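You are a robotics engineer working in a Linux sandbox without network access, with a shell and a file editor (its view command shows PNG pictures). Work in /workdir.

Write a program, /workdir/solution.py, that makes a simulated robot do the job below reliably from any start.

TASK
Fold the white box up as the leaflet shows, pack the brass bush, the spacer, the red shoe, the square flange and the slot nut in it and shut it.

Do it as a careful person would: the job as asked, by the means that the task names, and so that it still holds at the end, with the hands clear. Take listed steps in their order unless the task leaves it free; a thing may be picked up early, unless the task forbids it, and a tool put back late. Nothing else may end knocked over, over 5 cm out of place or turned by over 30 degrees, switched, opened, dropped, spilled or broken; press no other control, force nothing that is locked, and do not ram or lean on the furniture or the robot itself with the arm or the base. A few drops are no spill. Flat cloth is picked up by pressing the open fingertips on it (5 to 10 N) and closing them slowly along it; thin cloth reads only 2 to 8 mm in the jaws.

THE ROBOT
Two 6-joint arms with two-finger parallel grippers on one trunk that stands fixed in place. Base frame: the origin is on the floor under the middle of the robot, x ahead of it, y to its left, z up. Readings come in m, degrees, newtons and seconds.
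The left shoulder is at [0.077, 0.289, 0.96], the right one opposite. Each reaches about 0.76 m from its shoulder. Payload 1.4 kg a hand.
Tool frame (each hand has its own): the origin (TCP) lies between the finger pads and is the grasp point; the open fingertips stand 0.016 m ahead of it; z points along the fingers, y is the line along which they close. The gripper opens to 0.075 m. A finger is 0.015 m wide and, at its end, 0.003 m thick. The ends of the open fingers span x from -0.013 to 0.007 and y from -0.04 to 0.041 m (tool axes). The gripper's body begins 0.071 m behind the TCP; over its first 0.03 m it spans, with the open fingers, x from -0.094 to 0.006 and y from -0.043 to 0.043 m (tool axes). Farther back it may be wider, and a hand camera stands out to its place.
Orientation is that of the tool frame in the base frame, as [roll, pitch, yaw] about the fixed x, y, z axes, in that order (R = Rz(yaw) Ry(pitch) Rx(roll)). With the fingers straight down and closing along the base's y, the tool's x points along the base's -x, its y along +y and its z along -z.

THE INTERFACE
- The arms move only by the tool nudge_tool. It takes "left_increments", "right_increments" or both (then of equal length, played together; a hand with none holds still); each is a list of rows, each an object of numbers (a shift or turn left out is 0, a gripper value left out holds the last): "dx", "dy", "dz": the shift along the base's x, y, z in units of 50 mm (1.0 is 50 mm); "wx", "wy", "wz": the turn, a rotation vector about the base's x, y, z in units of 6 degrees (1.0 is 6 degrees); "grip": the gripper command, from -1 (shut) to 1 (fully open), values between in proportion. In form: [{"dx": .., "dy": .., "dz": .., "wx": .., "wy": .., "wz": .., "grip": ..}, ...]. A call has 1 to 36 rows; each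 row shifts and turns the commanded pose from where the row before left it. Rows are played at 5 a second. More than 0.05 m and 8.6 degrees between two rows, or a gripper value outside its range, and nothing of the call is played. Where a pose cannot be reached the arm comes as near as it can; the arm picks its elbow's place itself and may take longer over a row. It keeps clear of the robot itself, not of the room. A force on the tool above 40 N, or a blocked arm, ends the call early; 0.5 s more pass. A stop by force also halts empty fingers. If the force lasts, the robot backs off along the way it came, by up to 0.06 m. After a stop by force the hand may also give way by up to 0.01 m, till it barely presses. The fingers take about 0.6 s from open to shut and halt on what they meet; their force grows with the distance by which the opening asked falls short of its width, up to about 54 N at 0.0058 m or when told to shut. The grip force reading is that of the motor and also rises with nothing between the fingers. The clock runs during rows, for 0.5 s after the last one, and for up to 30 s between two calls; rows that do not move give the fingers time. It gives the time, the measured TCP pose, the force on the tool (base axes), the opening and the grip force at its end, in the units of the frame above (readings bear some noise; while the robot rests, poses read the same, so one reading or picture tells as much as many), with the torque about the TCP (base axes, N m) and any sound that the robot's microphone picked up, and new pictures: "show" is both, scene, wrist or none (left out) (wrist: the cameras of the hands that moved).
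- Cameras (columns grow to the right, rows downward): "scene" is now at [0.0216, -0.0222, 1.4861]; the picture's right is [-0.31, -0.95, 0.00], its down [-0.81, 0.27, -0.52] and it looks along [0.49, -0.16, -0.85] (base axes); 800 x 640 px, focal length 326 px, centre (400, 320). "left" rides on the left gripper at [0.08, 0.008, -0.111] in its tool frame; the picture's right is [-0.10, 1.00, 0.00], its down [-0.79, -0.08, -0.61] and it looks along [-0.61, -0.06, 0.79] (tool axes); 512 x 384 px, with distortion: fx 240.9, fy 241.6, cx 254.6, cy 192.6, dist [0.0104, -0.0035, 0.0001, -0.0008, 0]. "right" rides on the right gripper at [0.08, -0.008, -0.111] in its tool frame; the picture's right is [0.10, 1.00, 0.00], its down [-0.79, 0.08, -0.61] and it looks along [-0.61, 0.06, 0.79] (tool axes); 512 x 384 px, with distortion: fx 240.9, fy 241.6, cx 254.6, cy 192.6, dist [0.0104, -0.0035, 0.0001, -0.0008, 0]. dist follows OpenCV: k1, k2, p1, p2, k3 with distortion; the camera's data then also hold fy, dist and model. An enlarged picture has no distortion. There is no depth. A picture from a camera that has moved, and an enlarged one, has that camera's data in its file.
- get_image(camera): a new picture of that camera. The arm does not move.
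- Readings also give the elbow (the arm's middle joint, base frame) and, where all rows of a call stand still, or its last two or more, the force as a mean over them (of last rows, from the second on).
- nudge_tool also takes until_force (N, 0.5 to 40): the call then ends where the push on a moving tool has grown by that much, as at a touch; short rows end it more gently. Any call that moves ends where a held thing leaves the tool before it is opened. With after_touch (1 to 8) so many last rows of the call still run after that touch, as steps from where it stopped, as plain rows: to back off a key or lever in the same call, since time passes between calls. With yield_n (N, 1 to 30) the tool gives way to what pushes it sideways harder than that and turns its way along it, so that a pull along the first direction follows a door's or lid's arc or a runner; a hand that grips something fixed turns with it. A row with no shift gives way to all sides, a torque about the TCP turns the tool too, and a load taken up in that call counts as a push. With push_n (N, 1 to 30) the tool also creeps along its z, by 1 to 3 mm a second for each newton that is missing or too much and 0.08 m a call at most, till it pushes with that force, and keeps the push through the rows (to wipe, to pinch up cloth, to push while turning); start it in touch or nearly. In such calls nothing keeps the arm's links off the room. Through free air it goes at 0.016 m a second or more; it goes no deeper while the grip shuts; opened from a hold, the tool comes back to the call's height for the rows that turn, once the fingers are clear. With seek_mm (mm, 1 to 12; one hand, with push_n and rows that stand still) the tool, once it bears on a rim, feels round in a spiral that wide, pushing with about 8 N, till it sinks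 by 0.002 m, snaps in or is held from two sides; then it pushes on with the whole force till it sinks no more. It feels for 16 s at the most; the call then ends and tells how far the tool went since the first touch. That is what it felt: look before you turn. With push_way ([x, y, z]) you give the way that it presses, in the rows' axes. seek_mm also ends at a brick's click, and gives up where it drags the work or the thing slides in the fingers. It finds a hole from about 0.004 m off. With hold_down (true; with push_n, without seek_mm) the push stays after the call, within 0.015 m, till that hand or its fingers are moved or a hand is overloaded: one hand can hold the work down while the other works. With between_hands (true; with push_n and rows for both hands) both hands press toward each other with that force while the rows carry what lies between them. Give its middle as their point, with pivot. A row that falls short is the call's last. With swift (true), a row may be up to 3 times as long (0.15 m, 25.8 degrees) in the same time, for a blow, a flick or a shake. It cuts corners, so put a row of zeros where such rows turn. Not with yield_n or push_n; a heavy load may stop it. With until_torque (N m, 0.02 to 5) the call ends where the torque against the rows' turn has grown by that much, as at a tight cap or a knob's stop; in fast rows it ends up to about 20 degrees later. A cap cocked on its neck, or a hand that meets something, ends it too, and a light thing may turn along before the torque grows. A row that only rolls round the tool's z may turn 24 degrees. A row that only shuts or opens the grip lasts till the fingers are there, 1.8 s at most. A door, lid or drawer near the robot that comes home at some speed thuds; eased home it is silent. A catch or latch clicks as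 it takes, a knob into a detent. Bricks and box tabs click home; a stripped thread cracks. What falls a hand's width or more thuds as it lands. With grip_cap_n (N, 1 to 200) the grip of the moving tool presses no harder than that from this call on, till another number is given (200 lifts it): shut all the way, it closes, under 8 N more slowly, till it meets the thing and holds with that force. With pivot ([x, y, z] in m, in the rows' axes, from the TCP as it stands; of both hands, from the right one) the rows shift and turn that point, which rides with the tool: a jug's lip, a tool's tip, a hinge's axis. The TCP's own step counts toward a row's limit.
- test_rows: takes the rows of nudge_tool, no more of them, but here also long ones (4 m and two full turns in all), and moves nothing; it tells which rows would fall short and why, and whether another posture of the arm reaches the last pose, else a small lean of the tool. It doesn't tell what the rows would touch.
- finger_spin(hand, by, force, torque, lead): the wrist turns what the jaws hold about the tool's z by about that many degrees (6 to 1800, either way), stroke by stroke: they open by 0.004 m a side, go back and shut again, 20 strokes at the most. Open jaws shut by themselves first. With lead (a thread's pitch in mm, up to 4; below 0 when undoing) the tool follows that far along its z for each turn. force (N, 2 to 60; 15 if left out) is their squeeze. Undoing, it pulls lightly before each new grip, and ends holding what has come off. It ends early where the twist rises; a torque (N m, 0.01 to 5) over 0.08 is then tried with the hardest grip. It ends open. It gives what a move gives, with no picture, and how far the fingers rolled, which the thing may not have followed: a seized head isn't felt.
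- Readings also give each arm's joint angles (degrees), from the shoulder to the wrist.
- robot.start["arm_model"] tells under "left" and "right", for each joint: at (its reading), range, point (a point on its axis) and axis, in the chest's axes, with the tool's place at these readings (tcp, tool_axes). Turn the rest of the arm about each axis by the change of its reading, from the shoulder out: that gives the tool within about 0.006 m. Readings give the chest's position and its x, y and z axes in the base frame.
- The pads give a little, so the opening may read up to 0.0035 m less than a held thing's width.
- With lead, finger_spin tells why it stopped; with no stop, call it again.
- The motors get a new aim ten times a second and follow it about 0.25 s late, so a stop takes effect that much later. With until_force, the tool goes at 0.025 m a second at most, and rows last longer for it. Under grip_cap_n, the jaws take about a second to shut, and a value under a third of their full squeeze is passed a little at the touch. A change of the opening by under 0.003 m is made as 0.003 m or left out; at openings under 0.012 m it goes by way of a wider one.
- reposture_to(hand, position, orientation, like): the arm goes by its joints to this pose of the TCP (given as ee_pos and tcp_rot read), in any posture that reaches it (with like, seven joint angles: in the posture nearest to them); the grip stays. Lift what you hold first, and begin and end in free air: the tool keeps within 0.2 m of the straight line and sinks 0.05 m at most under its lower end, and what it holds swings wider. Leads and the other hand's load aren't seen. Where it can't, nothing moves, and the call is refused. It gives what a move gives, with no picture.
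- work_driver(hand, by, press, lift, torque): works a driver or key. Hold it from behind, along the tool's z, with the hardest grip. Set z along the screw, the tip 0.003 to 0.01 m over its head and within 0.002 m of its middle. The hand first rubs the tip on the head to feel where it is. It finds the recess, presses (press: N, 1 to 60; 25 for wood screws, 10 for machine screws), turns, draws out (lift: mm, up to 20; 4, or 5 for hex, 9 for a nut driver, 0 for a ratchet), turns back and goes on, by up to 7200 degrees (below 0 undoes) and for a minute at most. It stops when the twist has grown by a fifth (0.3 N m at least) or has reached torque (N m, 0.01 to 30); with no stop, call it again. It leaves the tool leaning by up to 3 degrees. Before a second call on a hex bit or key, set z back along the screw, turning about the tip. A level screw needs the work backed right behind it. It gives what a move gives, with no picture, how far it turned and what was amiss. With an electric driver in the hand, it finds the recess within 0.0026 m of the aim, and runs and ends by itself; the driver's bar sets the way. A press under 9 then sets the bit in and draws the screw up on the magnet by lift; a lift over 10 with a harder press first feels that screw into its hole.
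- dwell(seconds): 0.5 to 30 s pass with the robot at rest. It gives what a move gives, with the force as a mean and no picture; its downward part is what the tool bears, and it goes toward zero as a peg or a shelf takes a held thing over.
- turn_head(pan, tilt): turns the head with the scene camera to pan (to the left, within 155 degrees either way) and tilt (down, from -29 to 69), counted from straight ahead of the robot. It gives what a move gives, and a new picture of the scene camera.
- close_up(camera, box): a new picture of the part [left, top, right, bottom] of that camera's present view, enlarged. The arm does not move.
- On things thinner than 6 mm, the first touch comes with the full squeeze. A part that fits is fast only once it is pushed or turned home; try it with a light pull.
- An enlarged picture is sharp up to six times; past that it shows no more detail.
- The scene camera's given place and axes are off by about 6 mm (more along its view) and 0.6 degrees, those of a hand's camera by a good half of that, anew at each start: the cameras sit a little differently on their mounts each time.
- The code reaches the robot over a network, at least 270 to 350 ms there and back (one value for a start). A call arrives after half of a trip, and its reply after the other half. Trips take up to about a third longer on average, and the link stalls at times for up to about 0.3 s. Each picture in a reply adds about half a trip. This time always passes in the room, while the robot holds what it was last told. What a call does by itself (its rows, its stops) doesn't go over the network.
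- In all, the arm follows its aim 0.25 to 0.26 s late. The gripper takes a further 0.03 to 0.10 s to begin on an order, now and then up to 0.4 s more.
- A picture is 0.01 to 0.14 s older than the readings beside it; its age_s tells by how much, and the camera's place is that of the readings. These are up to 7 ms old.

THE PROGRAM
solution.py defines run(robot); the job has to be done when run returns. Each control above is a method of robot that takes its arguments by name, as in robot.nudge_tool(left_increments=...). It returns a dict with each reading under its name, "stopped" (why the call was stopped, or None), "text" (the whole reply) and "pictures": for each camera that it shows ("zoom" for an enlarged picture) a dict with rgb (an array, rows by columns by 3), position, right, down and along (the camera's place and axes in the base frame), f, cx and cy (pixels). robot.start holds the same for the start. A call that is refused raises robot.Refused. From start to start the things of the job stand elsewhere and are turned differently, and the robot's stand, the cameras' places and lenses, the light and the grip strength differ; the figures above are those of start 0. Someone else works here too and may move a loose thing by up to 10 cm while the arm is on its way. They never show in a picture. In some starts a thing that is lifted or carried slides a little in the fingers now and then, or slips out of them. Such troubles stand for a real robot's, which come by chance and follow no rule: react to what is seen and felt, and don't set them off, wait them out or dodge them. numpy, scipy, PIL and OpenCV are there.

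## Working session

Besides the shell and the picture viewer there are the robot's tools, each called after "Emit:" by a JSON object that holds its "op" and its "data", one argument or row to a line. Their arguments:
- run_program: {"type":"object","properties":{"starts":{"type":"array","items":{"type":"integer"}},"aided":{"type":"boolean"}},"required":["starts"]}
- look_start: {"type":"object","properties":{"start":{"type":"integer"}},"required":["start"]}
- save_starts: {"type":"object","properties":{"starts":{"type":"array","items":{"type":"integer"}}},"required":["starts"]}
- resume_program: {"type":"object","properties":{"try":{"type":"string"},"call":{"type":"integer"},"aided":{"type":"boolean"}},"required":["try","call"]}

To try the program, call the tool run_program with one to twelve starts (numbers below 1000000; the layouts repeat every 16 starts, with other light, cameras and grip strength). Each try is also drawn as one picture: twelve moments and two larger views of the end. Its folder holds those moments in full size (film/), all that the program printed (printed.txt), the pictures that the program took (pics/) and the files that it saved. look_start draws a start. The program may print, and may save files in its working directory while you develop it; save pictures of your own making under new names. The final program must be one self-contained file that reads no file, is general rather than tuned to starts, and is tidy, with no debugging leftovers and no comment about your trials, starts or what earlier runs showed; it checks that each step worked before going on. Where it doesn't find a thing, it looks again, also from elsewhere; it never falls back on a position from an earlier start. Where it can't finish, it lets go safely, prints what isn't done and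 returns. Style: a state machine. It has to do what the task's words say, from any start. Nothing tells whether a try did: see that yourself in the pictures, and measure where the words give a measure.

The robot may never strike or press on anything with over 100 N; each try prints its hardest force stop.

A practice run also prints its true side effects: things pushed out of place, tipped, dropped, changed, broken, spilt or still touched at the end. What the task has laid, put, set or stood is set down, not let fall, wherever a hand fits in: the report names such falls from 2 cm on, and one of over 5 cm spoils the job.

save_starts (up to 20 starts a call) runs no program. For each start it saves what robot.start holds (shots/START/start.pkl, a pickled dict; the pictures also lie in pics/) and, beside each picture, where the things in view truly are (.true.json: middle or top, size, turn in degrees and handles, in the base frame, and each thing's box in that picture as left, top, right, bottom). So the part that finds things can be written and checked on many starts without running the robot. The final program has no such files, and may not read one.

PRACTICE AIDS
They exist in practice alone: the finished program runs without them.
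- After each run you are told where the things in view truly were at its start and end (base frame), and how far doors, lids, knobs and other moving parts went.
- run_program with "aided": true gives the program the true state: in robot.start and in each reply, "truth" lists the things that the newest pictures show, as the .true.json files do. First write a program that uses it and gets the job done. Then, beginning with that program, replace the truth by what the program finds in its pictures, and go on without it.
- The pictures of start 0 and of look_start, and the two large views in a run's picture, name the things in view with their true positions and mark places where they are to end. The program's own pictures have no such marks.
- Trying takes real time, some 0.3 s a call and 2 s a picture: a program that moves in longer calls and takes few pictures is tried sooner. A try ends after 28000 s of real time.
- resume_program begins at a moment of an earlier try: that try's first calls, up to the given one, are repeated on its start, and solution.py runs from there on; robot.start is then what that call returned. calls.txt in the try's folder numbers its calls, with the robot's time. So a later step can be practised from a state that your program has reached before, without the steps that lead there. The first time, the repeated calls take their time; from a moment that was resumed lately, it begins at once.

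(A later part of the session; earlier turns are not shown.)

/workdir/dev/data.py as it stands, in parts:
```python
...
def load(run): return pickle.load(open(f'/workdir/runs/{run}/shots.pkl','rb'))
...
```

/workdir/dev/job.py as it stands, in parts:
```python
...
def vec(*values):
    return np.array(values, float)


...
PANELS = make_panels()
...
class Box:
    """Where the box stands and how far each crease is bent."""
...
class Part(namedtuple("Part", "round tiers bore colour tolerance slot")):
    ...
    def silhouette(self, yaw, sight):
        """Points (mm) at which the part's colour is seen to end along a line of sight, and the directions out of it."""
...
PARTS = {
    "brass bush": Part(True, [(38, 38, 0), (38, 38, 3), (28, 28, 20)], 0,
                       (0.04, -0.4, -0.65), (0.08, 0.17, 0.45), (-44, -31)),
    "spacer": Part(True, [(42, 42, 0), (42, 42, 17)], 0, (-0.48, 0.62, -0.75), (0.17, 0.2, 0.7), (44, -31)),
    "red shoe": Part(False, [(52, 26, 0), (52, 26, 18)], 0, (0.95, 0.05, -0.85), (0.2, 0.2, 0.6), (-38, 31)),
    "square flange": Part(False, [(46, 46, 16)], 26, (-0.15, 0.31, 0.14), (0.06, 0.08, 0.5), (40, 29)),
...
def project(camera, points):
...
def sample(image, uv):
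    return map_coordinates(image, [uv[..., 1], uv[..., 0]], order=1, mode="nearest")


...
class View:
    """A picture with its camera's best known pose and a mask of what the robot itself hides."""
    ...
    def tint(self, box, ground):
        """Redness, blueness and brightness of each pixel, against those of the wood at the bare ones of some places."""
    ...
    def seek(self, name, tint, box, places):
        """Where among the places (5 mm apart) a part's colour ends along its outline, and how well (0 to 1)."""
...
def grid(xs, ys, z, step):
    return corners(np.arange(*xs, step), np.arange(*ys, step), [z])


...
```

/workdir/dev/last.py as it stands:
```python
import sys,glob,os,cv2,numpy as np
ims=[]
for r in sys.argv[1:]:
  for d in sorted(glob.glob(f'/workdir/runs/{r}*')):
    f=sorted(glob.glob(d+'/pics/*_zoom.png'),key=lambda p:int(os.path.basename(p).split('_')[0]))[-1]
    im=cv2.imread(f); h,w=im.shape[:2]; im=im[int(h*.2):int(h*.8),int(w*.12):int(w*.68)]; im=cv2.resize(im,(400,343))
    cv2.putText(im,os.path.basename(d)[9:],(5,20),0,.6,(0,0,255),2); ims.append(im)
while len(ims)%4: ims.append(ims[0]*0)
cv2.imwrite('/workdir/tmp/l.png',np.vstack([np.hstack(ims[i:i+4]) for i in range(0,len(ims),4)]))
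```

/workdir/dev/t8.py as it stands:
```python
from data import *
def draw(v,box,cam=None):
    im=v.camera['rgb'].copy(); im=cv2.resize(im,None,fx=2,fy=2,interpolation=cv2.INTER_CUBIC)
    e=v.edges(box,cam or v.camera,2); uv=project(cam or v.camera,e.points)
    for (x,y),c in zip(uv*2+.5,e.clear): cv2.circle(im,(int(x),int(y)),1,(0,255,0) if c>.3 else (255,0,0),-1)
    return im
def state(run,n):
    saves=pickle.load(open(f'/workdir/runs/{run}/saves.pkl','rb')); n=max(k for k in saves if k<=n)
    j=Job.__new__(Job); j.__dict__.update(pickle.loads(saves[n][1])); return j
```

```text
truly, at the start (base frame, m): white box middle [0.472, -0.233, 0.741], turned 158.0 degrees; brass bush middle [0.558, 0.155, 0.75], turned -80.0 degrees; white box inside top [0.471, -0.235, 0.743], turned 158.0 degrees; spacer middle [0.603, 0.045, 0.748], turned -55.0 degrees; red shoe middle [0.283, -0.074, 0.749], turned -85.0 degrees; square flange middle [0.473, 0.001, 0.748], turned -108.0 degrees; slot nut middle [0.484, 0.086, 0.75], turned 11.0 degrees; white box right back ear middle [0.329, -0.29, 0.741], turned to 0.0 degrees (shut 90.0, open 0.0); white box right side middle [0.369, -0.192, 0.741], turned to 0.0 degrees (shut 90.0, open 0.0); white box back wall middle [0.432, -0.332, 0.741], turned to -0.0 degrees (shut 90.0, open 0.0); white box right lid wing middle [0.299, -0.39, 0.741], turned to 0.0 degrees (shut 90.0, open 0.0); black collet nut middle [0.339, 0.479, 0.752], turned 0.0 degrees; black collet nut middle [0.339, 0.394, 0.752], turned 0.0 degrees; white box lid middle [0.394, -0.425, 0.741], turned to 0.0 degrees (shut 90.0, open 0.0); white box right front ear middle [0.41, -0.092, 0.741], turned to -0.0 degrees (shut 90.0, open 0.0); white box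 left back ear middle [0.535, -0.373, 0.741], turned to 0.0 degrees (shut 90.0, open 0.0)
truly, at the end (base frame, m): white box middle [0.418, -0.096, 0.741], turned 179.0 degrees; brass bush middle [0.374, -0.125, 0.753], turned -102.0 degrees; white box inside top [0.418, -0.097, 0.743], turned 179.0 degrees; spacer middle [0.46, -0.127, 0.751], turned -43.0 degrees; red shoe middle [0.381, -0.062, 0.752], turned 180.0 degrees; square flange middle [0.459, -0.064, 0.751], turned -1.0 degrees; slot nut middle [0.415, -0.128, 0.753], turned -1.0 degrees; black collet nut middle [0.339, 0.479, 0.752], turned 0.0 degrees; black collet nut middle [0.339, 0.394, 0.752], turned 0.0 degrees; black collet nut middle [0.339, 0.309, 0.752], turned 0.0 degrees; yellow marker ring middle [0.339, 0.699, 0.747], turned 0.0 degrees; spring collet middle [0.459, 0.364, 0.762], turned 0.0 degrees; spring collet middle [0.459, 0.309, 0.762], turned 0.0 degrees; collet stand middle [0.459, 0.309, 0.748], turned -90.0 degrees; countersink middle [0.559, 0.364, 0.788], turned 0.0 degrees; spring collet middle [0.459, 0.254, 0.762], turned 0.0 degrees
truly, parts that move: white box right back ear turns from 90 (shut) to 0 (open) degrees: 0 at the start, -78.8 to 158.7 on the way, 89.4 at the end; white box right side turns from 90 (shut) to 0 (open) degrees: 0 at the start, 0 to 161.2 on the way, 89.1 at the end; white box back wall turns from 90 (shut) to 0 (open) degrees: -0 at the start, -0.9 to 90.5 on the way, 87.4 at the end; white box right lid wing turns from 90 (shut) to 0 (open) degrees: 0 at the start, 0 to 172 on the way, 97.7 at the end; white box lid turns from 90 (shut) to 0 (open) degrees: 0 at the start, -0.3 to 93.2 on the way, 93.2 at the end; white box right front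 ear turns from 90 (shut) to 0 (open) degrees: -0 at the start, -78.8 to 155.7 on the way, 89.6 at the end; white box left back ear turns from 90 (shut) to 0 (open) degrees: 0 at the start, -40.9 to 158.3 on the way, 89.4 at the end; white box front wall turns from 90 (shut) to 0 (open) degrees: 0 at the start, -0.2 to 90.6 on the way, 89.5 at the end

start 2018: the program ran to its end; ended at 1778 s after 686 calls; force stops 0; side effects: none; picture: runs/133_start2018/film.png
truly, at the start (base frame, m): white box middle [0.48, -0.227, 0.741], turned 163.0 degrees; brass bush middle [0.42, 0.001, 0.75], turned -83.0 degrees; white box inside top [0.48, -0.229, 0.743], turned 163.0 degrees; spacer middle [0.606, 0.035, 0.748], turned -110.0 degrees; red shoe middle [0.412, 0.094, 0.749], turned -44.0 degrees; square flange middle [0.504, 0.055, 0.748], turned -112.0 degrees; slot nut middle [0.493, 0.175, 0.75], turned 100.0 degrees; white box right side middle [0.374, -0.194, 0.741], turned to -0.0 degrees (shut 90.0, open 0.0); white box right back ear middle [0.343, -0.295, 0.741], turned to 0.0 degrees (shut 90.0, open 0.0); white box right front ear middle [0.406, -0.091, 0.741], turned to -0.0 degrees (shut 90.0, open 0.0); black collet nut middle [0.439, 0.309, 0.752], turned 0.0 degrees; spring collet middle [0.559, 0.254, 0.762], turned 0.0 degrees; white box right lid wing middle [0.321, -0.398, 0.741], turned to 0.0 degrees (shut 90.0, open 0.0); white box back wall middle [0.449, -0.329, 0.741], turned to -0.0 degrees (shut 90.0, open 0.0); white box inner wall middle [0.529, -0.073, 0.741], turned to -0.0 degrees (shut 90.0, open 0.0); white box front wall middle [0.512, -0.126, 0.741], turned to -0.0 degrees (shut 90.0, open 0.0)
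truly, at the end (base frame, m): white box middle [0.439, -0.105, 0.741], turned -176.0 degrees; brass bush middle [0.398, -0.139, 0.753], turned -44.0 degrees; white box inside top [0.439, -0.107, 0.743], turned -176.0 degrees; spacer middle [0.479, -0.13, 0.751], turned -95.0 degrees; red shoe middle [0.4, -0.076, 0.752], turned 4.0 degrees; square flange middle [0.478, -0.071, 0.751], turned -86.0 degrees; slot nut middle [0.436, -0.138, 0.753], turned -176.0 degrees; black collet nut middle [0.439, 0.479, 0.752], turned 0.0 degrees; black collet nut middle [0.439, 0.394, 0.752], turned 0.0 degrees; black collet nut middle [0.439, 0.309, 0.752], turned 0.0 degrees; yellow marker ring middle [0.439, 0.699, 0.747], turned 0.0 degrees; spring collet middle [0.559, 0.364, 0.762], turned 0.0 degrees; white box right back ear middle [0.386, -0.188, 0.766], turned to 89.4 degrees (shut 90.0, open 0.0); red marker ring middle [0.439, 0.789, 0.747], turned 0.0 degrees; spring collet middle [0.559, 0.309, 0.762], turned 0.0 degrees; white box back wall middle [0.445, -0.187, 0.766], turned to 87.6 degrees (shut 90.0, open 0.0)
truly, parts that move: white box right side turns from 90 (shut) to 0 (open) degrees: -0 at the start, -0 to 161.6 on the way, 89.8 at the end; white box right back ear turns from 90 (shut) to 0 (open) degrees: 0 at the start, -78.9 to 163.2 on the way, 89.4 at the end; white box right front ear turns from 90 (shut) to 0 (open) degrees: -0 at the start, -78.9 to 154.9 on the way, 89.6 at the end; white box right lid wing turns from 90 (shut) to 0 (open) degrees: 0 at the start, 0 to 172 on the way, 97.5 at the end; white box back wall turns from 90 (shut) to 0 (open) degrees: -0 at the start, -0.8 to 90.5 on the way, 87.6 at the end; white box inner wall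 turns from 90 (shut) to 0 (open) degrees: -0 at the start, -0.2 to 112.9 on the way, 85.6 at the end; white box front wall turns from 90 (shut) to 0 (open) degrees: -0 at the start, -0.1 to 90.6 on the way, 89.4 at the end; white box wall top turns from 90 (shut) to 0 (open) degrees: -0 at the start, -0 to 137.2 on the way, 93.5 at the end
fold_sides: the box has left its place

start 2016: the program ran to its end; ended at 1831 s after 740 calls; force stops 0; side effects: none; picture: runs/133_start2016/film.png
truly, at the start (base frame, m): white box middle [0.467, -0.279, 0.741], turned 169.0 degrees; brass bush middle [0.462, -0.057, 0.75], turned -96.0 degrees; white box inside top [0.466, -0.281, 0.743], turned 169.0 degrees; spacer middle [0.469, 0.146, 0.748], turned -168.0 degrees; red shoe middle [0.529, -0.047, 0.749], turned -159.0 degrees; square flange middle [0.462, 0.038, 0.748], turned -134.0 degrees; slot nut middle [0.66, 0.035, 0.75], turned -171.0 degrees; black collet nut middle [0.439, 0.429, 0.752], turned 0.0 degrees; black collet nut middle [0.439, 0.344, 0.752], turned 0.0 degrees; white box right front ear middle [0.378, -0.153, 0.741], turned to -0.0 degrees (shut 90.0, open 0.0); white box right side middle [0.357, -0.258, 0.741], turned to -0.0 degrees (shut 90.0, open 0.0); black collet nut middle [0.439, 0.259, 0.752], turned 0.0 degrees; white box right back ear middle [0.338, -0.362, 0.741], turned to 0.0 degrees (shut 90.0, open 0.0); white box front wall middle [0.486, -0.175, 0.741], turned to -0.0 degrees (shut 90.0, open 0.0); white box wall top middle [0.492, -0.147, 0.741], turned to -0.0 degrees (shut 90.0, open 0.0); white box inner wall middle [0.497, -0.12, 0.741], turned to -0.0 degrees (shut 90.0, open 0.0)
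truly, at the end (base frame, m): white box middle [0.436, -0.139, 0.741], turned 178.0 degrees; brass bush middle [0.391, -0.168, 0.753], turned -44.0 degrees; white box inside top [0.436, -0.141, 0.743], turned 178.0 degrees; spacer middle [0.483, -0.173, 0.751], turned -169.0 degrees; red shoe middle [0.401, -0.106, 0.752], turned 178.0 degrees; square flange middle [0.481, -0.111, 0.751], turned 89.0 degrees; slot nut middle [0.437, -0.171, 0.753], turned 177.0 degrees; black collet nut middle [0.439, 0.429, 0.752], turned 0.0 degrees; black collet nut middle [0.439, 0.344, 0.752], turned 0.0 degrees; yellow marker ring middle [0.439, 0.649, 0.747], turned 0.0 degrees; white box right back ear middle [0.374, -0.216, 0.766], turned to 89.4 degrees (shut 90.0, open 0.0); black collet nut middle [0.439, 0.259, 0.752], turned 0.0 degrees; red marker ring middle [0.439, 0.739, 0.747], turned 0.0 degrees; white box back wall middle [0.433, -0.222, 0.766], turned to 87.5 degrees (shut 90.0, open 0.0); spring collet middle [0.559, 0.314, 0.762], turned 0.0 degrees; white box left back ear middle [0.492, -0.22, 0.766], turned to 89.4 degrees (shut 90.0, open 0.0)
truly, parts that move: white box right front ear turns from 90 (shut) to 0 (open) degrees: -0 at the start, -78.9 to 155 on the way, 89.6 at the end; white box right side turns from 90 (shut) to 0 (open) degrees: -0 at the start, -0 to 161.4 on the way, 89.7 at the end; white box right back ear turns from 90 (shut) to 0 (open) degrees: 0 at the start, -78.9 to 162.5 on the way, 89.4 at the end; white box front wall turns from 90 (shut) to 0 (open) degrees: -0 at the start, -0.2 to 90.6 on the way, 89.5 at the end; white box wall top turns from 90 (shut) to 0 (open) degrees: -0 at the start, -0 to 145.3 on the way,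 91.2 at the end; white box inner wall turns from 90 (shut) to 0 (open) degrees: -0 at the start, -1.3 to 110.8 on the way, 89.3 at the end; white box right lid wing turns from 90 (shut) to 0 (open) degrees: 0 at the start, 0 to 172 on the way, 98.8 at the end; white box lid turns from 90 (shut) to 0 (open) degrees: -0 at the start, -0.2 to 93.4 on the way, 93.4 at the end
crease_top: the top does not stay bent
crease_top: the left hand does not see the box as it should be

start 2025: the program ran to its end; ended at 1448 s after 586 calls; force stops 0; side effects: none; picture: runs/133_start2025/film.png
truly, at the start (base frame, m): white box middle [0.522, -0.107, 0.741], turned 155.0 degrees; brass bush middle [0.666, 0.275, 0.75], turned 76.0 degrees; white box inside top [0.521, -0.109, 0.743], turned 155.0 degrees; spacer middle [0.654, 0.152, 0.748], turned 122.0 degrees; red shoe middle [0.502, 0.118, 0.749], turned 6.0 degrees; square flange middle [0.41, 0.153, 0.748], turned -100.0 degrees; slot nut middle [0.411, 0.051, 0.75], turned 98.0 degrees; white box right back ear middle [0.377, -0.157, 0.741], turned to 0.0 degrees (shut 90.0, open 0.0); white box right side middle [0.421, -0.061, 0.741], turned to 0.0 degrees (shut 90.0, open 0.0); white box right lid wing middle [0.343, -0.257, 0.741], turned to 0.0 degrees (shut 90.0, open 0.0); white box back wall middle [0.478, -0.204, 0.741], turned to -0.0 degrees (shut 90.0, open 0.0); white box right front ear middle [0.466, 0.037, 0.741], turned to -0.0 degrees (shut 90.0, open 0.0); white box lid middle [0.436, -0.296, 0.741], turned to 0.0 degrees (shut 90.0, open 0.0); black collet nut middle [0.439, 0.409, 0.752], turned 0.0 degrees; spring collet middle [0.559, 0.354, 0.762], turned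 0.0 degrees; white box lid flap middle [0.396, -0.383, 0.741], turned to 0.0 degrees (shut 90.0, open 0.0)
truly, at the end (base frame, m): white box middle [0.454, -0.118, 0.741], turned -180.0 degrees; brass bush middle [0.415, -0.148, 0.753], turned 28.0 degrees; white box inside top [0.454, -0.119, 0.743], turned -180.0 degrees; spacer middle [0.501, -0.149, 0.751], turned 53.0 degrees; red shoe middle [0.42, -0.087, 0.752], turned -1.0 degrees; square flange middle [0.496, -0.089, 0.751], turned -179.0 degrees; slot nut middle [0.458, -0.152, 0.753], turned 180.0 degrees; black collet nut middle [0.439, 0.494, 0.752], turned 0.0 degrees; black collet nut middle [0.439, 0.579, 0.752], turned 0.0 degrees; black collet nut middle [0.439, 0.409, 0.752], turned 0.0 degrees; spring collet middle [0.559, 0.464, 0.762], turned 0.0 degrees; spring collet middle [0.559, 0.409, 0.762], turned 0.0 degrees; collet stand middle [0.559, 0.409, 0.748], turned -90.0 degrees; spring collet middle [0.559, 0.354, 0.762], turned 0.0 degrees; white box right back ear middle [0.395, -0.196, 0.766], turned to 89.5 degrees (shut 90.0, open 0.0); white box back wall middle [0.454, -0.2, 0.766], turned to 87.6 degrees (shut 90.0, open 0.0)
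truly, parts that move: white box right back ear turns from 90 (shut) to 0 (open) degrees: 0 at the start, -78.9 to 160.5 on the way, 89.5 at the end; white box right side turns from 90 (shut) to 0 (open) degrees: 0 at the start, 0 to 161.3 on the way, 89.7 at the end; white box right lid wing turns from 90 (shut) to 0 (open) degrees: 0 at the start, 0 to 172 on the way, 97.6 at the end; white box back wall turns from 90 (shut) to 0 (open) degrees: -0 at the start, -0.3 to 90.5 on the way, 87.6 at the end; white box right front ear turns from 90 (shut) to 0 (open) degrees: -0 at the start, -78.8 to 152.8 on the way, 89.6 at the end; white box lid turns from 90 (shut) to 0 (open) degrees: 0 at the start, -0.8 to 94.8 on the way, 94.8 at the end; white box lid flap turns from 90 (shut) to 0 (open) degrees: 0 at the start, 0 to 127 on the way, 83.7 at the end; white box left lid wing turns from 90 (shut) to 0 (open) degrees: 0 at the start, 0 to 172 on the way, 96.9 at the end
pack: the red shoe is no longer in its place

start 2026: the program ran to its end; ended at 1657 s after 643 calls; force stops 0; side effects: none; picture: runs/133_start2026/film.png
truly, at the start (base frame, m): white box middle [0.499, -0.251, 0.741], turned -149.0 degrees; brass bush middle [0.387, 0.101, 0.75], turned 76.0 degrees; white box inside top [0.5, -0.253, 0.743], turned -149.0 degrees; spacer middle [0.647, 0.194, 0.748], turned 85.0 degrees; red shoe middle [0.64, 0.026, 0.749], turned -14.0 degrees; square flange middle [0.403, 0.031, 0.748], turned -95.0 degrees; slot nut middle [0.57, 0.181, 0.75], turned -174.0 degrees; white box right front ear middle [0.349, -0.216, 0.741], turned to -0.0 degrees (shut 90.0, open 0.0); black collet nut middle [0.439, 0.444, 0.752],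 turned 0.0 degrees; black collet nut middle [0.439, 0.529, 0.752], turned 0.0 degrees; white box inner wall middle [0.416, -0.112, 0.741], turned to 0.0 degrees (shut 90.0, open 0.0); white box wall top middle [0.43, -0.136, 0.741], turned to -0.0 degrees (shut 90.0, open 0.0); black collet nut middle [0.439, 0.359, 0.752], turned 0.0 degrees; white box front wall middle [0.445, -0.16, 0.741], turned to -0.0 degrees (shut 90.0, open 0.0); white box right side middle [0.404, -0.308, 0.741], turned to 0.0 degrees (shut 90.0, open 0.0); spring collet middle [0.559, 0.414, 0.762], turned 0.0 degrees
truly, at the end (base frame, m): white box middle [0.45, -0.099, 0.741], turned -179.0 degrees; brass bush middle [0.404, -0.127, 0.753], turned 100.0 degrees; white box inside top [0.45, -0.101, 0.743], turned -179.0 degrees; spacer middle [0.488, -0.125, 0.751], turned 83.0 degrees; red shoe middle [0.409, -0.066, 0.752], turned 0.0 degrees; square flange middle [0.49, -0.068, 0.751], turned -90.0 degrees; slot nut middle [0.444, -0.129, 0.753], turned -179.0 degrees; black collet nut middle [0.439, 0.529, 0.752], turned 0.0 degrees; black collet nut middle [0.439, 0.444, 0.752], turned 0.0 degrees; black collet nut middle [0.439, 0.359, 0.752], turned 0.0 degrees; spring collet middle [0.559, 0.414, 0.762], turned 0.0 degrees; yellow marker ring middle [0.439, 0.749, 0.747], turned 0.0 degrees; spring collet middle [0.559, 0.359, 0.762], turned 0.0 degrees; collet stand middle [0.559, 0.359, 0.748], turned -90.0 degrees; white box right back ear middle [0.392, -0.178, 0.766], turned to 89.4 degrees (shut 90.0, open 0.0); spring collet middle [0.559, 0.304, 0.762], turned 0.0 degrees
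truly, parts that move: white box right front ear turns from 90 (shut) to 0 (open) degrees: -0 at the start, -78 to 154 on the way, 89.6 at the end; white box inner wall turns from 90 (shut) to 0 (open) degrees: 0 at the start, -0.1 to 108.1 on the way, 86.9 at the end; white box wall top turns from 90 (shut) to 0 (open) degrees: -0 at the start, -0.1 to 140.5 on the way, 92.9 at the end; white box front wall turns from 90 (shut) to 0 (open) degrees: -0 at the start, -0.2 to 90.6 on the way, 89.4 at the end; white box right side turns from 90 (shut) to 0 (open) degrees: 0 at the start, 0 to 161 on the way, 89.9 at the end; white box left front ear turns from 90 (shut) to 0 (open) degrees: -0 at the start, -36.3 to 152.5 on the way, 89.6 at the end; white box right back ear turns from 90 (shut) to 0 (open) degrees: 0 at the start, -78 to 159.6 on the way, 89.4 at the end; white box right lid wing turns from 90 (shut) to 0 (open) degrees: 0 at the start, 0 to 172 on the way, 96.5 at the end
crease_top: the inner wall has not come up

start 2028: the program ran to its end; ended at 1526 s after 581 calls; force stops 0; side effects: none; picture: runs/133_start2028/film.png
truly, at the start (base frame, m): white box middle [0.477, -0.137, 0.741], turned 165.0 degrees; brass bush middle [0.665, 0.299, 0.75], turned 50.0 degrees; white box inside top [0.476, -0.139, 0.743], turned 165.0 degrees; spacer middle [0.622, 0.19, 0.748], turned -124.0 degrees; red shoe middle [0.548, 0.212, 0.749], turned 56.0 degrees; square flange middle [0.462, 0.211, 0.748], turned -67.0 degrees; slot nut middle [0.403, 0.3, 0.75], turned 87.0 degrees; white box right side middle [0.369, -0.108, 0.741], turned to -0.0 degrees (shut 90.0, open 0.0); white box right front ear middle [0.397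, -0.004, 0.741], turned to -0.0 degrees (shut 90.0, open 0.0); white box right back ear middle [0.342, -0.21, 0.741], turned to 0.0 degrees (shut 90.0, open 0.0); white box front wall middle [0.504, -0.034, 0.741], turned to -0.0 degrees (shut 90.0, open 0.0); white box wall top middle [0.512, -0.007, 0.741], turned to -0.0 degrees (shut 90.0, open 0.0); white box back wall middle [0.449, -0.24, 0.741], turned to -0.0 degrees (shut 90.0, open 0.0); white box right lid wing middle [0.325, -0.314, 0.741], turned to 0.0 degrees (shut 90.0, open 0.0); white box inner wall middle [0.519, 0.019, 0.741], turned to -0.0 degrees (shut 90.0, open 0.0); black collet nut middle [0.439, 0.459, 0.752], turned 0.0 degrees
truly, at the end (base frame, m): white box middle [0.433, -0.12, 0.741], turned -179.0 degrees; brass bush middle [0.391, -0.151, 0.753], turned 51.0 degrees; white box inside top [0.433, -0.122, 0.743], turned -179.0 degrees; spacer middle [0.479, -0.153, 0.751], turned 165.0 degrees; red shoe middle [0.396, -0.089, 0.752], turned 0.0 degrees; square flange middle [0.475, -0.089, 0.751], turned -89.0 degrees; slot nut middle [0.432, -0.15, 0.753], turned 1.0 degrees; black collet nut middle [0.439, 0.544, 0.752], turned 0.0 degrees; black collet nut middle [0.439, 0.459, 0.752], turned 0.0 degrees; black collet nut middle [0.439, 0.629, 0.752], turned 0.0 degrees; spring collet middle [0.559, 0.514, 0.762], turned 0.0 degrees; spring collet middle [0.559, 0.459, 0.762], turned 0.0 degrees; spring collet middle [0.559, 0.404, 0.762], turned 0.0 degrees; collet stand middle [0.559, 0.459, 0.748], turned -90.0 degrees; white box right back ear middle [0.375, -0.2, 0.766], turned to 89.4 degrees (shut 90.0, open 0.0); white box back wall middle [0.434, -0.203, 0.766],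 turned to 87.6 degrees (shut 90.0, open 0.0)
truly, parts that move: white box right side turns from 90 (shut) to 0 (open) degrees: -0 at the start, -0 to 161.7 on the way, 89.9 at the end; white box right front ear turns from 90 (shut) to 0 (open) degrees: -0 at the start, -78.9 to 153.3 on the way, 89.6 at the end; white box right back ear turns from 90 (shut) to 0 (open) degrees: 0 at the start, -78.9 to 160.6 on the way, 89.4 at the end; white box front wall turns from 90 (shut) to 0 (open) degrees: -0 at the start, -0.1 to 90.5 on the way, 89.4 at the end; white box wall top turns from 90 (shut) to 0 (open) degrees: -0 at the start, -0 to 135.5 on the way, 93.2 at the end; white box back wall turns from 90 (shut) to 0 (open) degrees: -0 at the start, -0.3 to 90.5 on the way, 87.6 at the end; white box right lid wing turns from 90 (shut) to 0 (open) degrees: 0 at the start, 0 to 172 on the way, 97 at the end; white box inner wall turns from 90 (shut) to 0 (open) degrees: -0 at the start, -0 to 110.2 on the way, 86.2 at the end

start 2034: the program ran to its end; ended at 1695 s after 690 calls; force stops 1, the hardest at 40 N; side effects: none; picture: runs/133_start2034/film.png
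truly, at the start (base frame, m): white box middle [0.48, -0.227, 0.741], turned 163.0 degrees; brass bush middle [0.42, 0.001, 0.75], turned -83.0 degrees; white box inside top [0.48, -0.229, 0.743], turned 163.0 degrees; spacer middle [0.606, 0.035, 0.748], turned -110.0 degrees; red shoe middle [0.412, 0.094, 0.749], turned -44.0 degrees; square flange middle [0.504, 0.055, 0.748], turned -112.0 degrees; slot nut middle [0.493, 0.175, 0.75], turned 100.0 degrees; white box right side middle [0.374, -0.194, 0.741], turned to -0.0 degrees (shut 90.0, open 0.0); white box right front ear middle [0.406, -0.091, 0.741], turned to -0.0 degrees (shut 90.0, open 0.0); black collet nut middle [0.439, 0.479, 0.752], turned 0.0 degrees; white box right back ear middle [0.343, -0.295, 0.741], turned to 0.0 degrees (shut 90.0, open 0.0); black collet nut middle [0.439, 0.394, 0.752], turned 0.0 degrees; black collet nut middle [0.439, 0.309, 0.752], turned 0.0 degrees; white box front wall middle [0.512, -0.126, 0.741], turned to -0.0 degrees (shut 90.0, open 0.0); white box wall top middle [0.52, -0.099, 0.741], turned to -0.0 degrees (shut 90.0, open 0.0); white box back wall middle [0.449, -0.329, 0.741], turned to -0.0 degrees (shut 90.0, open 0.0)
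truly, at the end (base frame, m): white box middle [0.437, -0.085, 0.741], turned -180.0 degrees; brass bush middle [0.395, -0.117, 0.753], turned -48.0 degrees; white box inside top [0.437, -0.087, 0.743], turned -180.0 degrees; spacer middle [0.483, -0.116, 0.751], turned -99.0 degrees; red shoe middle [0.399, -0.055, 0.752], turned -1.0 degrees; square flange middle [0.474, -0.053, 0.751], turned -90.0 degrees; slot nut middle [0.436, -0.118, 0.753], turned 180.0 degrees; black collet nut middle [0.439, 0.479, 0.752], turned 0.0 degrees; black collet nut middle [0.439, 0.394, 0.752], turned 0.0 degrees; black collet nut middle [0.439, 0.309, 0.752], turned 0.0 degrees; yellow marker ring middle [0.439, 0.699, 0.747], turned 0.0 degrees; spring collet middle [0.559, 0.364, 0.762], turned 0.0 degrees; spring collet middle [0.559, 0.309, 0.762], turned 0.0 degrees; white box right back ear middle [0.377, -0.163, 0.766], turned to 89.4 degrees (shut 90.0, open 0.0); collet stand middle [0.559, 0.309, 0.748], turned -90.0 degrees
truly, parts that move: white box right side turns from 90 (shut) to 0 (open) degrees: -0 at the start, -0 to 161.2 on the way, 89.2 at the end; white box right front ear turns from 90 (shut) to 0 (open) degrees: -0 at the start, -78.6 to 154.5 on the way, 89.6 at the end; white box right back ear turns from 90 (shut) to 0 (open) degrees: 0 at the start, -78.6 to 160.1 on the way, 89.4 at the end; white box front wall turns from 90 (shut) to 0 (open) degrees: -0 at the start, -0.1 to 90.6 on the way, 89.5 at the end; white box wall top turns from 90 (shut) to 0 (open) degrees: -0 at the start, -0 to 143.3 on the way, 91.9 at the end; white box back wall turns from 90 (shut) to 0 (open) degrees: -0 at the start, -0.6 to 90.5 on the way, 87.4 at the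 end; white box right lid wing turns from 90 (shut) to 0 (open) degrees: 0 at the start, 0 to 172 on the way, 96.1 at the end; white box lid flap turns from 90 (shut) to 0 (open) degrees: 0 at the start, 0 to 128.3 on the way, 84.8 at the end
fold_lid_flaps: a move was stopped (stopped in row 4 (right hand): the force on the tool passed its limit at 40 N (the readings are from after the stop); the commanded pose is now the measured one)

start 2023: the program ran to its end; ended at 1569 s after 618 calls; force stops 0; side effects: none; picture: runs/133_start2023/film.png
truly, at the start (base frame, m): white box middle [0.342, -0.155, 0.741], turned -166.0 degrees; brass bush middle [0.438, 0.231, 0.75], turned -85.0 degrees; white box inside top [0.343, -0.157, 0.743], turned -166.0 degrees; spacer middle [0.276, 0.083, 0.748], turned -139.0 degrees; red shoe middle [0.55, 0.161, 0.749], turned -103.0 degrees; square flange middle [0.328, 0.235, 0.748], turned -97.0 degrees; slot nut middle [0.357, 0.159, 0.75], turned -176.0 degrees; spring collet middle [0.409, 0.404, 0.762], turned 0.0 degrees; twist drill middle [0.509, 0.404, 0.802], turned 0.0 degrees; white box right front ear middle [0.209, -0.077, 0.741], turned to -0.0 degrees (shut 90.0, open 0.0); white box front wall middle [0.317, -0.052, 0.741], turned to -0.0 degrees (shut 90.0, open 0.0); white box wall top middle [0.311, -0.025, 0.741], turned to -0.0 degrees (shut 90.0, open 0.0); white box right side middle [0.234, -0.181, 0.741], turned to 0.0 degrees (shut 90.0, open 0.0); white box inner wall middle [0.304, 0.002, 0.741], turned to 0.0 degrees (shut 90.0, open 0.0); spring collet middle [0.409, 0.459, 0.762], turned 0.0 degrees; edge finder middle [0.509, 0.459, 0.801], turned 0.0 degrees
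truly, at the end (base frame, m): white box middle [0.387, -0.093, 0.741], turned -176.0 degrees; brass bush middle [0.345, -0.126, 0.753], turned -83.0 degrees; white box inside top [0.387, -0.095, 0.743], turned -176.0 degrees; spacer middle [0.432, -0.118, 0.751], turned -22.0 degrees; red shoe middle [0.347, -0.063, 0.752], turned 4.0 degrees; square flange middle [0.428, -0.06, 0.751], turned -86.0 degrees; slot nut middle [0.388, -0.124, 0.753], turned -176.0 degrees; black collet nut middle [0.289, 0.544, 0.752], turned 0.0 degrees; black collet nut middle [0.289, 0.459, 0.752], turned 0.0 degrees; spring collet middle [0.409, 0.514, 0.762], turned 0.0 degrees; black collet nut middle [0.289, 0.629, 0.752], turned 0.0 degrees; spring collet middle [0.409, 0.459, 0.762], turned 0.0 degrees; spring collet middle [0.409, 0.404, 0.762], turned 0.0 degrees; collet stand middle [0.409, 0.459, 0.748], turned -90.0 degrees; countersink middle [0.509, 0.514, 0.788], turned 0.0 degrees; edge finder middle [0.509, 0.459, 0.801], turned 0.0 degrees
truly, parts that move: white box right front ear turns from 90 (shut) to 0 (open) degrees: -0 at the start, -78.9 to 152.8 on the way, 89.6 at the end; white box front wall turns from 90 (shut) to 0 (open) degrees: -0 at the start, -0.1 to 90.6 on the way, 89.4 at the end; white box wall top turns from 90 (shut) to 0 (open) degrees: -0 at the start, -0 to 132.7 on the way, 87.4 at the end; white box right side turns from 90 (shut) to 0 (open) degrees: 0 at the start, 0 to 161.3 on the way, 90 at the end; white box inner wall turns from 90 (shut) to 0 (open) degrees: 0 at the start, 0 to 110.4 on the way, 91.8 at the end; white box right lid wing turns from 90 (shut) to 0 (open) degrees: 0 at the start, 0 to 172 on the way, 95.5 at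 the end; white box lid flap turns from 90 (shut) to 0 (open) degrees: 0 at the start, 0 to 110.5 on the way, 84.9 at the end; white box back wall turns from 90 (shut) to 0 (open) degrees: -0 at the start, -0.9 to 90.5 on the way, 87.4 at the end
crease_top: the inner wall has not come up

start 2017: the program ran to its end; ended at 1607 s after 630 calls; force stops 0; side effects: none; picture: runs/133_start2017/film.png
truly, at the start (base frame, m): white box middle [0.419, -0.306, 0.741], turned 168.0 degrees; brass bush middle [0.586, -0.112, 0.75], turned -172.0 degrees; white box inside top [0.419, -0.308, 0.743], turned 168.0 degrees; spacer middle [0.608, 0.077, 0.748], turned -112.0 degrees; red shoe middle [0.462, 0.112, 0.749], turned -104.0 degrees; square flange middle [0.448, -0.062, 0.748], turned -89.0 degrees; slot nut middle [0.492, 0.02, 0.75], turned 65.0 degrees; black collet nut middle [0.339, 0.429, 0.752], turned 0.0 degrees; black collet nut middle [0.339, 0.344, 0.752], turned 0.0 degrees; white box right front ear middle [0.333, -0.178, 0.741], turned to -0.0 degrees (shut 90.0, open 0.0); white box right side middle [0.31, -0.283, 0.741], turned to 0.0 degrees (shut 90.0, open 0.0); spring collet middle [0.459, 0.314, 0.762], turned 0.0 degrees; white box front wall middle [0.441, -0.202, 0.741], turned to -0.0 degrees (shut 90.0, open 0.0); white box wall top middle [0.447, -0.175, 0.741], turned to -0.0 degrees (shut 90.0, open 0.0); white box inner wall middle [0.453, -0.148, 0.741], turned to 0.0 degrees (shut 90.0, open 0.0); yellow marker ring middle [0.339, 0.649, 0.747], turned 0.0 degrees
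truly, at the end (base frame, m): white box middle [0.426, -0.128, 0.741], turned -179.0 degrees; brass bush middle [0.386, -0.165, 0.753], turned -18.0 degrees; white box inside top [0.426, -0.129, 0.743], turned -179.0 degrees; spacer middle [0.474, -0.16, 0.751], turned -97.0 degrees; red shoe middle [0.387, -0.097, 0.752], turned 1.0 degrees; square flange middle [0.465, -0.097, 0.751], turned -89.0 degrees; slot nut middle [0.428, -0.165, 0.753], turned 1.0 degrees; black collet nut middle [0.339, 0.429, 0.752], turned 0.0 degrees; yellow marker ring middle [0.339, 0.649, 0.747], turned 0.0 degrees; black collet nut middle [0.339, 0.344, 0.752], turned 0.0 degrees; red marker ring middle [0.339, 0.739, 0.747], turned 0.0 degrees; black collet nut middle [0.339, 0.259, 0.752], turned 0.0 degrees; spring collet middle [0.459, 0.314, 0.762], turned 0.0 degrees; white box right back ear middle [0.369, -0.207, 0.766], turned to 89.5 degrees (shut 90.0, open 0.0); spring collet middle [0.459, 0.259, 0.762], turned 0.0 degrees; bare collet chuck middle [0.459, 0.769, 0.789], turned -86.0 degrees
truly, parts that move: white box right front ear turns from 90 (shut) to 0 (open) degrees: -0 at the start, -78.8 to 153.8 on the way, 89.6 at the end; white box right side turns from 90 (shut) to 0 (open) degrees: 0 at the start, 0 to 161.4 on the way, 89.6 at the end; white box front wall turns from 90 (shut) to 0 (open) degrees: -0 at the start, -0.2 to 90.6 on the way, 89.4 at the end; white box wall top turns from 90 (shut) to 0 (open) degrees: -0 at the start, -0 to 139.2 on the way, 89.7 at the end; white box inner wall turns from 90 (shut) to 0 (open) degrees: 0 at the start, -0.1 to 108.4 on the way, 89.5 at the end; white box right back ear turns from 90 (shut) to 0 (open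) degrees: 0 at the start, -78.9 to 160.9 on the way, 89.5 at the end; white box back wall turns from 90 (shut) to 0 (open) degrees: -0 at the start, -0.4 to 90.5 on the way, 87.3 at the end; white box right lid wing turns from 90 (shut) to 0 (open) degrees: 0 at the start, 0 to 172 on the way, 96.3 at the end
make_room: the spacer is no longer in its place
```

```bash
cd /workdir; python3 dev/last.py 133; ls runs/133_start2011/pics | grep -E "_(left|right).png" | tail -42 | tr '\n' ' '
```

```text
446_right.png 456_right.png 461_right.png 468_right.png 476_right.png 487_right.png 491_right.png 498_right.png 507_right.png 515_right.png 523_right.png 528_left.png 532_right.png 554_left.png 556_left.png 564_left.png 566_left.png 574_left.png 577_left.png 585_left.png 587_left.png 595_left.png 597_left.png 605_left.png 607_left.png 616_left.png 618_left.png 626_left.png 628_left.png 636_left.png 638_left.png 646_left.png 648_left.png 662_right.png 664_right.png 677_left.png 679_left.png 693_left.png 695_left.png 708_right.png 710_right.png 724_left.png 
```

View /workdir/tmp/l.png

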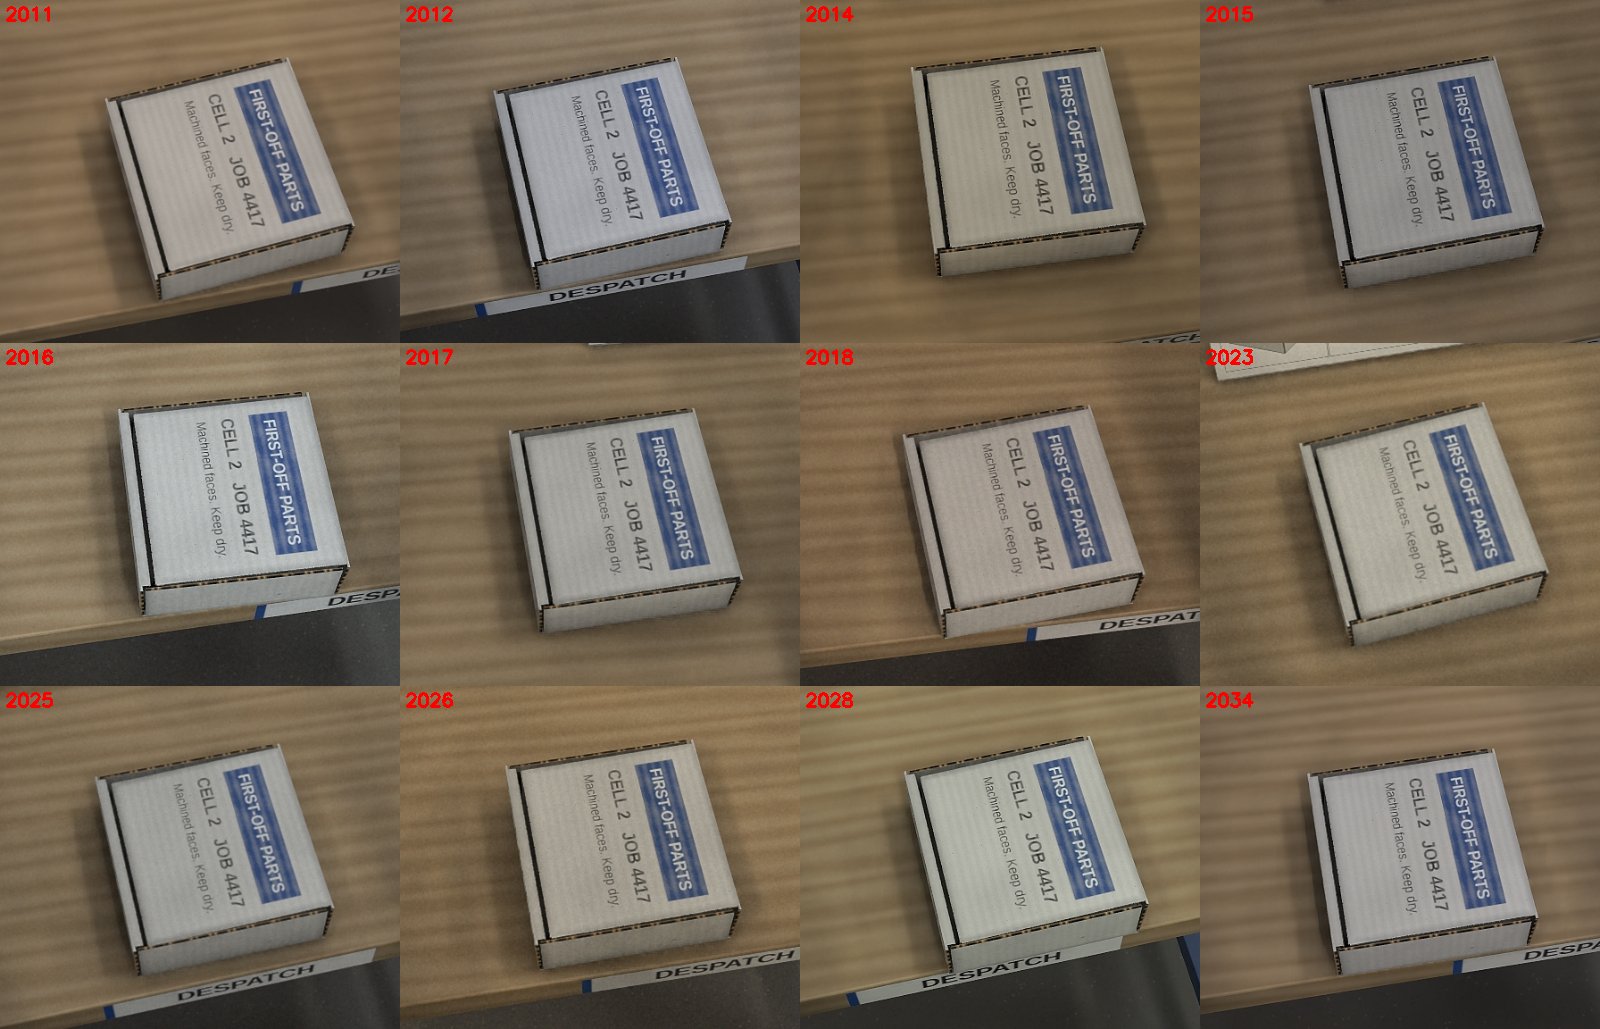

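```bash
cd /workdir; python3 - <<'EOF'
import cv2,numpy as np
ims=[cv2.imread(f'runs/133_start2011/pics/{n}_left.png') for n in (554,556,566,636,646,648)]
cv2.imwrite('tmp/a.png',np.vstack([np.hstack(ims[:3]),np.hstack(ims[3:])]))
EOF
cat runs/133_start2011/pics/556_left.json | head -c 900; cat dev/data.py
```

```text
{"position": [0.3795, 0.235, 0.8756], "right": [0.8115, 0.5784, 0.0833], "down": [0.2688, -0.4962, 0.8256], "along": [0.5188, -0.6475, -0.5582], "f": 240.9, "cx": 254.6, "cy": 192.6, "fy": 241.6, "dist": [0.0104, -0.0035, 0.0001, -0.0008, 0], "model": "radial", "age_s": 0.036}import sys,pickle,glob,os,time
sys.path.insert(0,'/workdir/dev')
import harness
from harness import *
def load(run): return pickle.load(open(f'/workdir/runs/{run}/shots.pkl','rb'))
def view(s):
    v=View(s['cam'],[]); h=s['hidden']; v.hidden=h if h.ndim>1 else np.unpackbits(h).reshape(v.white.shape); return v
class Fake: pass
def truth(s):
    d=Dev.__new__(Dev); d.robot=Fake(); d.robot.T=s['T']; d.robot.now={k:s['T'][k] for k in s['now']}
    b=d.true_box(); b.fresh=set(d.angles()); return b
def sheet(ims,cols,w,name='l'):
    ims=[cv2.resize(i,(w,int(w*.78)),interpolation=cv2.INTER_AREA) for i in ims]
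    while len(ims)%cols: ims.append(ims[0]*0)
    cv2.imwrite(f'/workdir/tmp/{name}.png',np.vstack([np.hstack(ims[i:i+cols]) for i in range(0,len(ims),cols)])[...,::-1])
```

View /workdir/tmp/a.png

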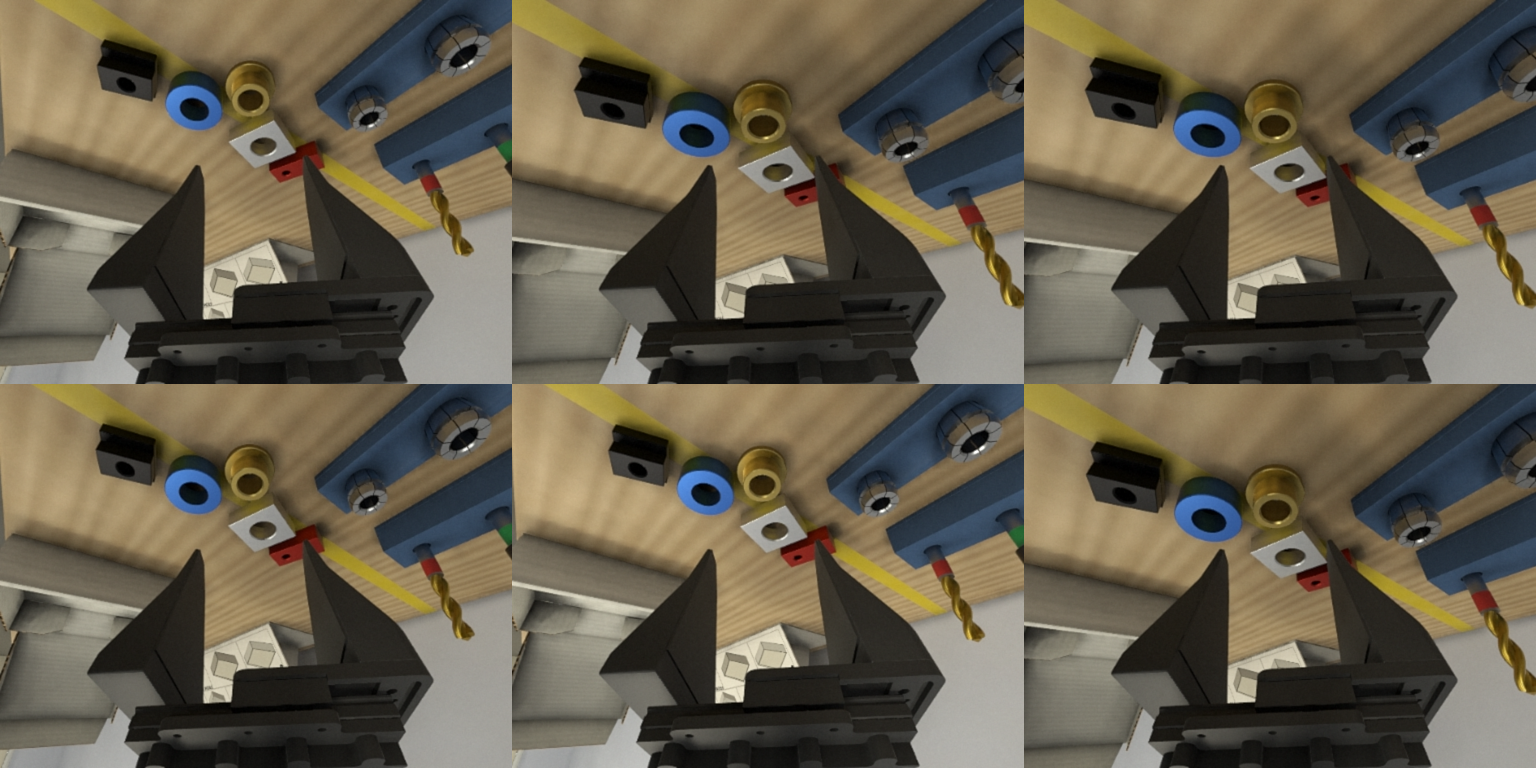

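```bash
cd /workdir/dev; cat > t16.py <<'EOF'
from t8 import *
import json
def pic(run,n):
    f=glob.glob(f'/workdir/runs/{run}/pics/{n:03d}_*.png')[0]; c=json.load(open(f[:-3]+'json')); c={k:(np.array(v) if isinstance(v,list) else v) for k,v in c.items()}
    c['rgb']=cv2.imread(f)[...,::-1].copy(); return c
if __name__=='__main__':
  box=Box(.396,-.111,5,.74,{**dict.fromkeys(PANELS,90.),'floor':0,'back':42,'lid':6})
  for n in (554,556,564,566,636,646,648):
    v=View(pic('133_start2011',n),[]); v.hidden[190:]=1; before=vec(.444,.153,.74)
    ground=grid((before[0]-.1,before[0]+.1),before[1]+vec(-.1,.1),.74,.01); places=grid(before[0]+vec(-.04,.04),before[1]+vec(-.04,.04),.74,.005)
    t=v.tint(box,ground); s,sc=v.seek('brass bush',t,box,places)
    pts,out=PARTS['brass bush'].silhouette(0,s.p-v.camera['position'])
    tin=np.array([sample(t[...,k],project(v.camera,s.p+(pts-2*out)/1000)) for k in range(3)]); tout=np.array([sample(t[...,k],project(v.camera,s.p+(pts+2*out)/1000)) for k in range(3)])
    print(n,(s.p*1000).round(),round(sc,2),'in',(100*np.median(tin,1)).round(),'out',(100*np.median(tout,1)).round(), 'bare',round(v.seek('brass bush',t,box,places+(-.06,.03,0))[1],2))
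EOF
python3 t16.py
```

```text
554 [451. 150. 740.] 0.46 in [  1. -37. -31.] out [ -0. -19. -30.] bare 0.29
556 [473. 131. 740.] 0.42 in [  2. -22. -31.] out [  2.  -5. -12.] bare 0.22
564 [451. 150. 740.] 0.47 in [  1. -35. -30.] out [  0. -22. -30.] bare 0.28
566 [473. 130. 740.] 0.42 in [  2. -20. -30.] out [  3.  -6. -13.] bare 0.23
636 [451. 150. 740.] 0.49 in [  0. -35. -30.] out [  0. -14. -30.] bare 0.28
646 [451. 150. 740.] 0.49 in [  1. -35. -30.] out [  1. -18. -31.] bare 0.28
648 [473. 130. 740.] 0.42 in [  2. -22. -34.] out [  2.  -6. -11.] bare 0.24
```

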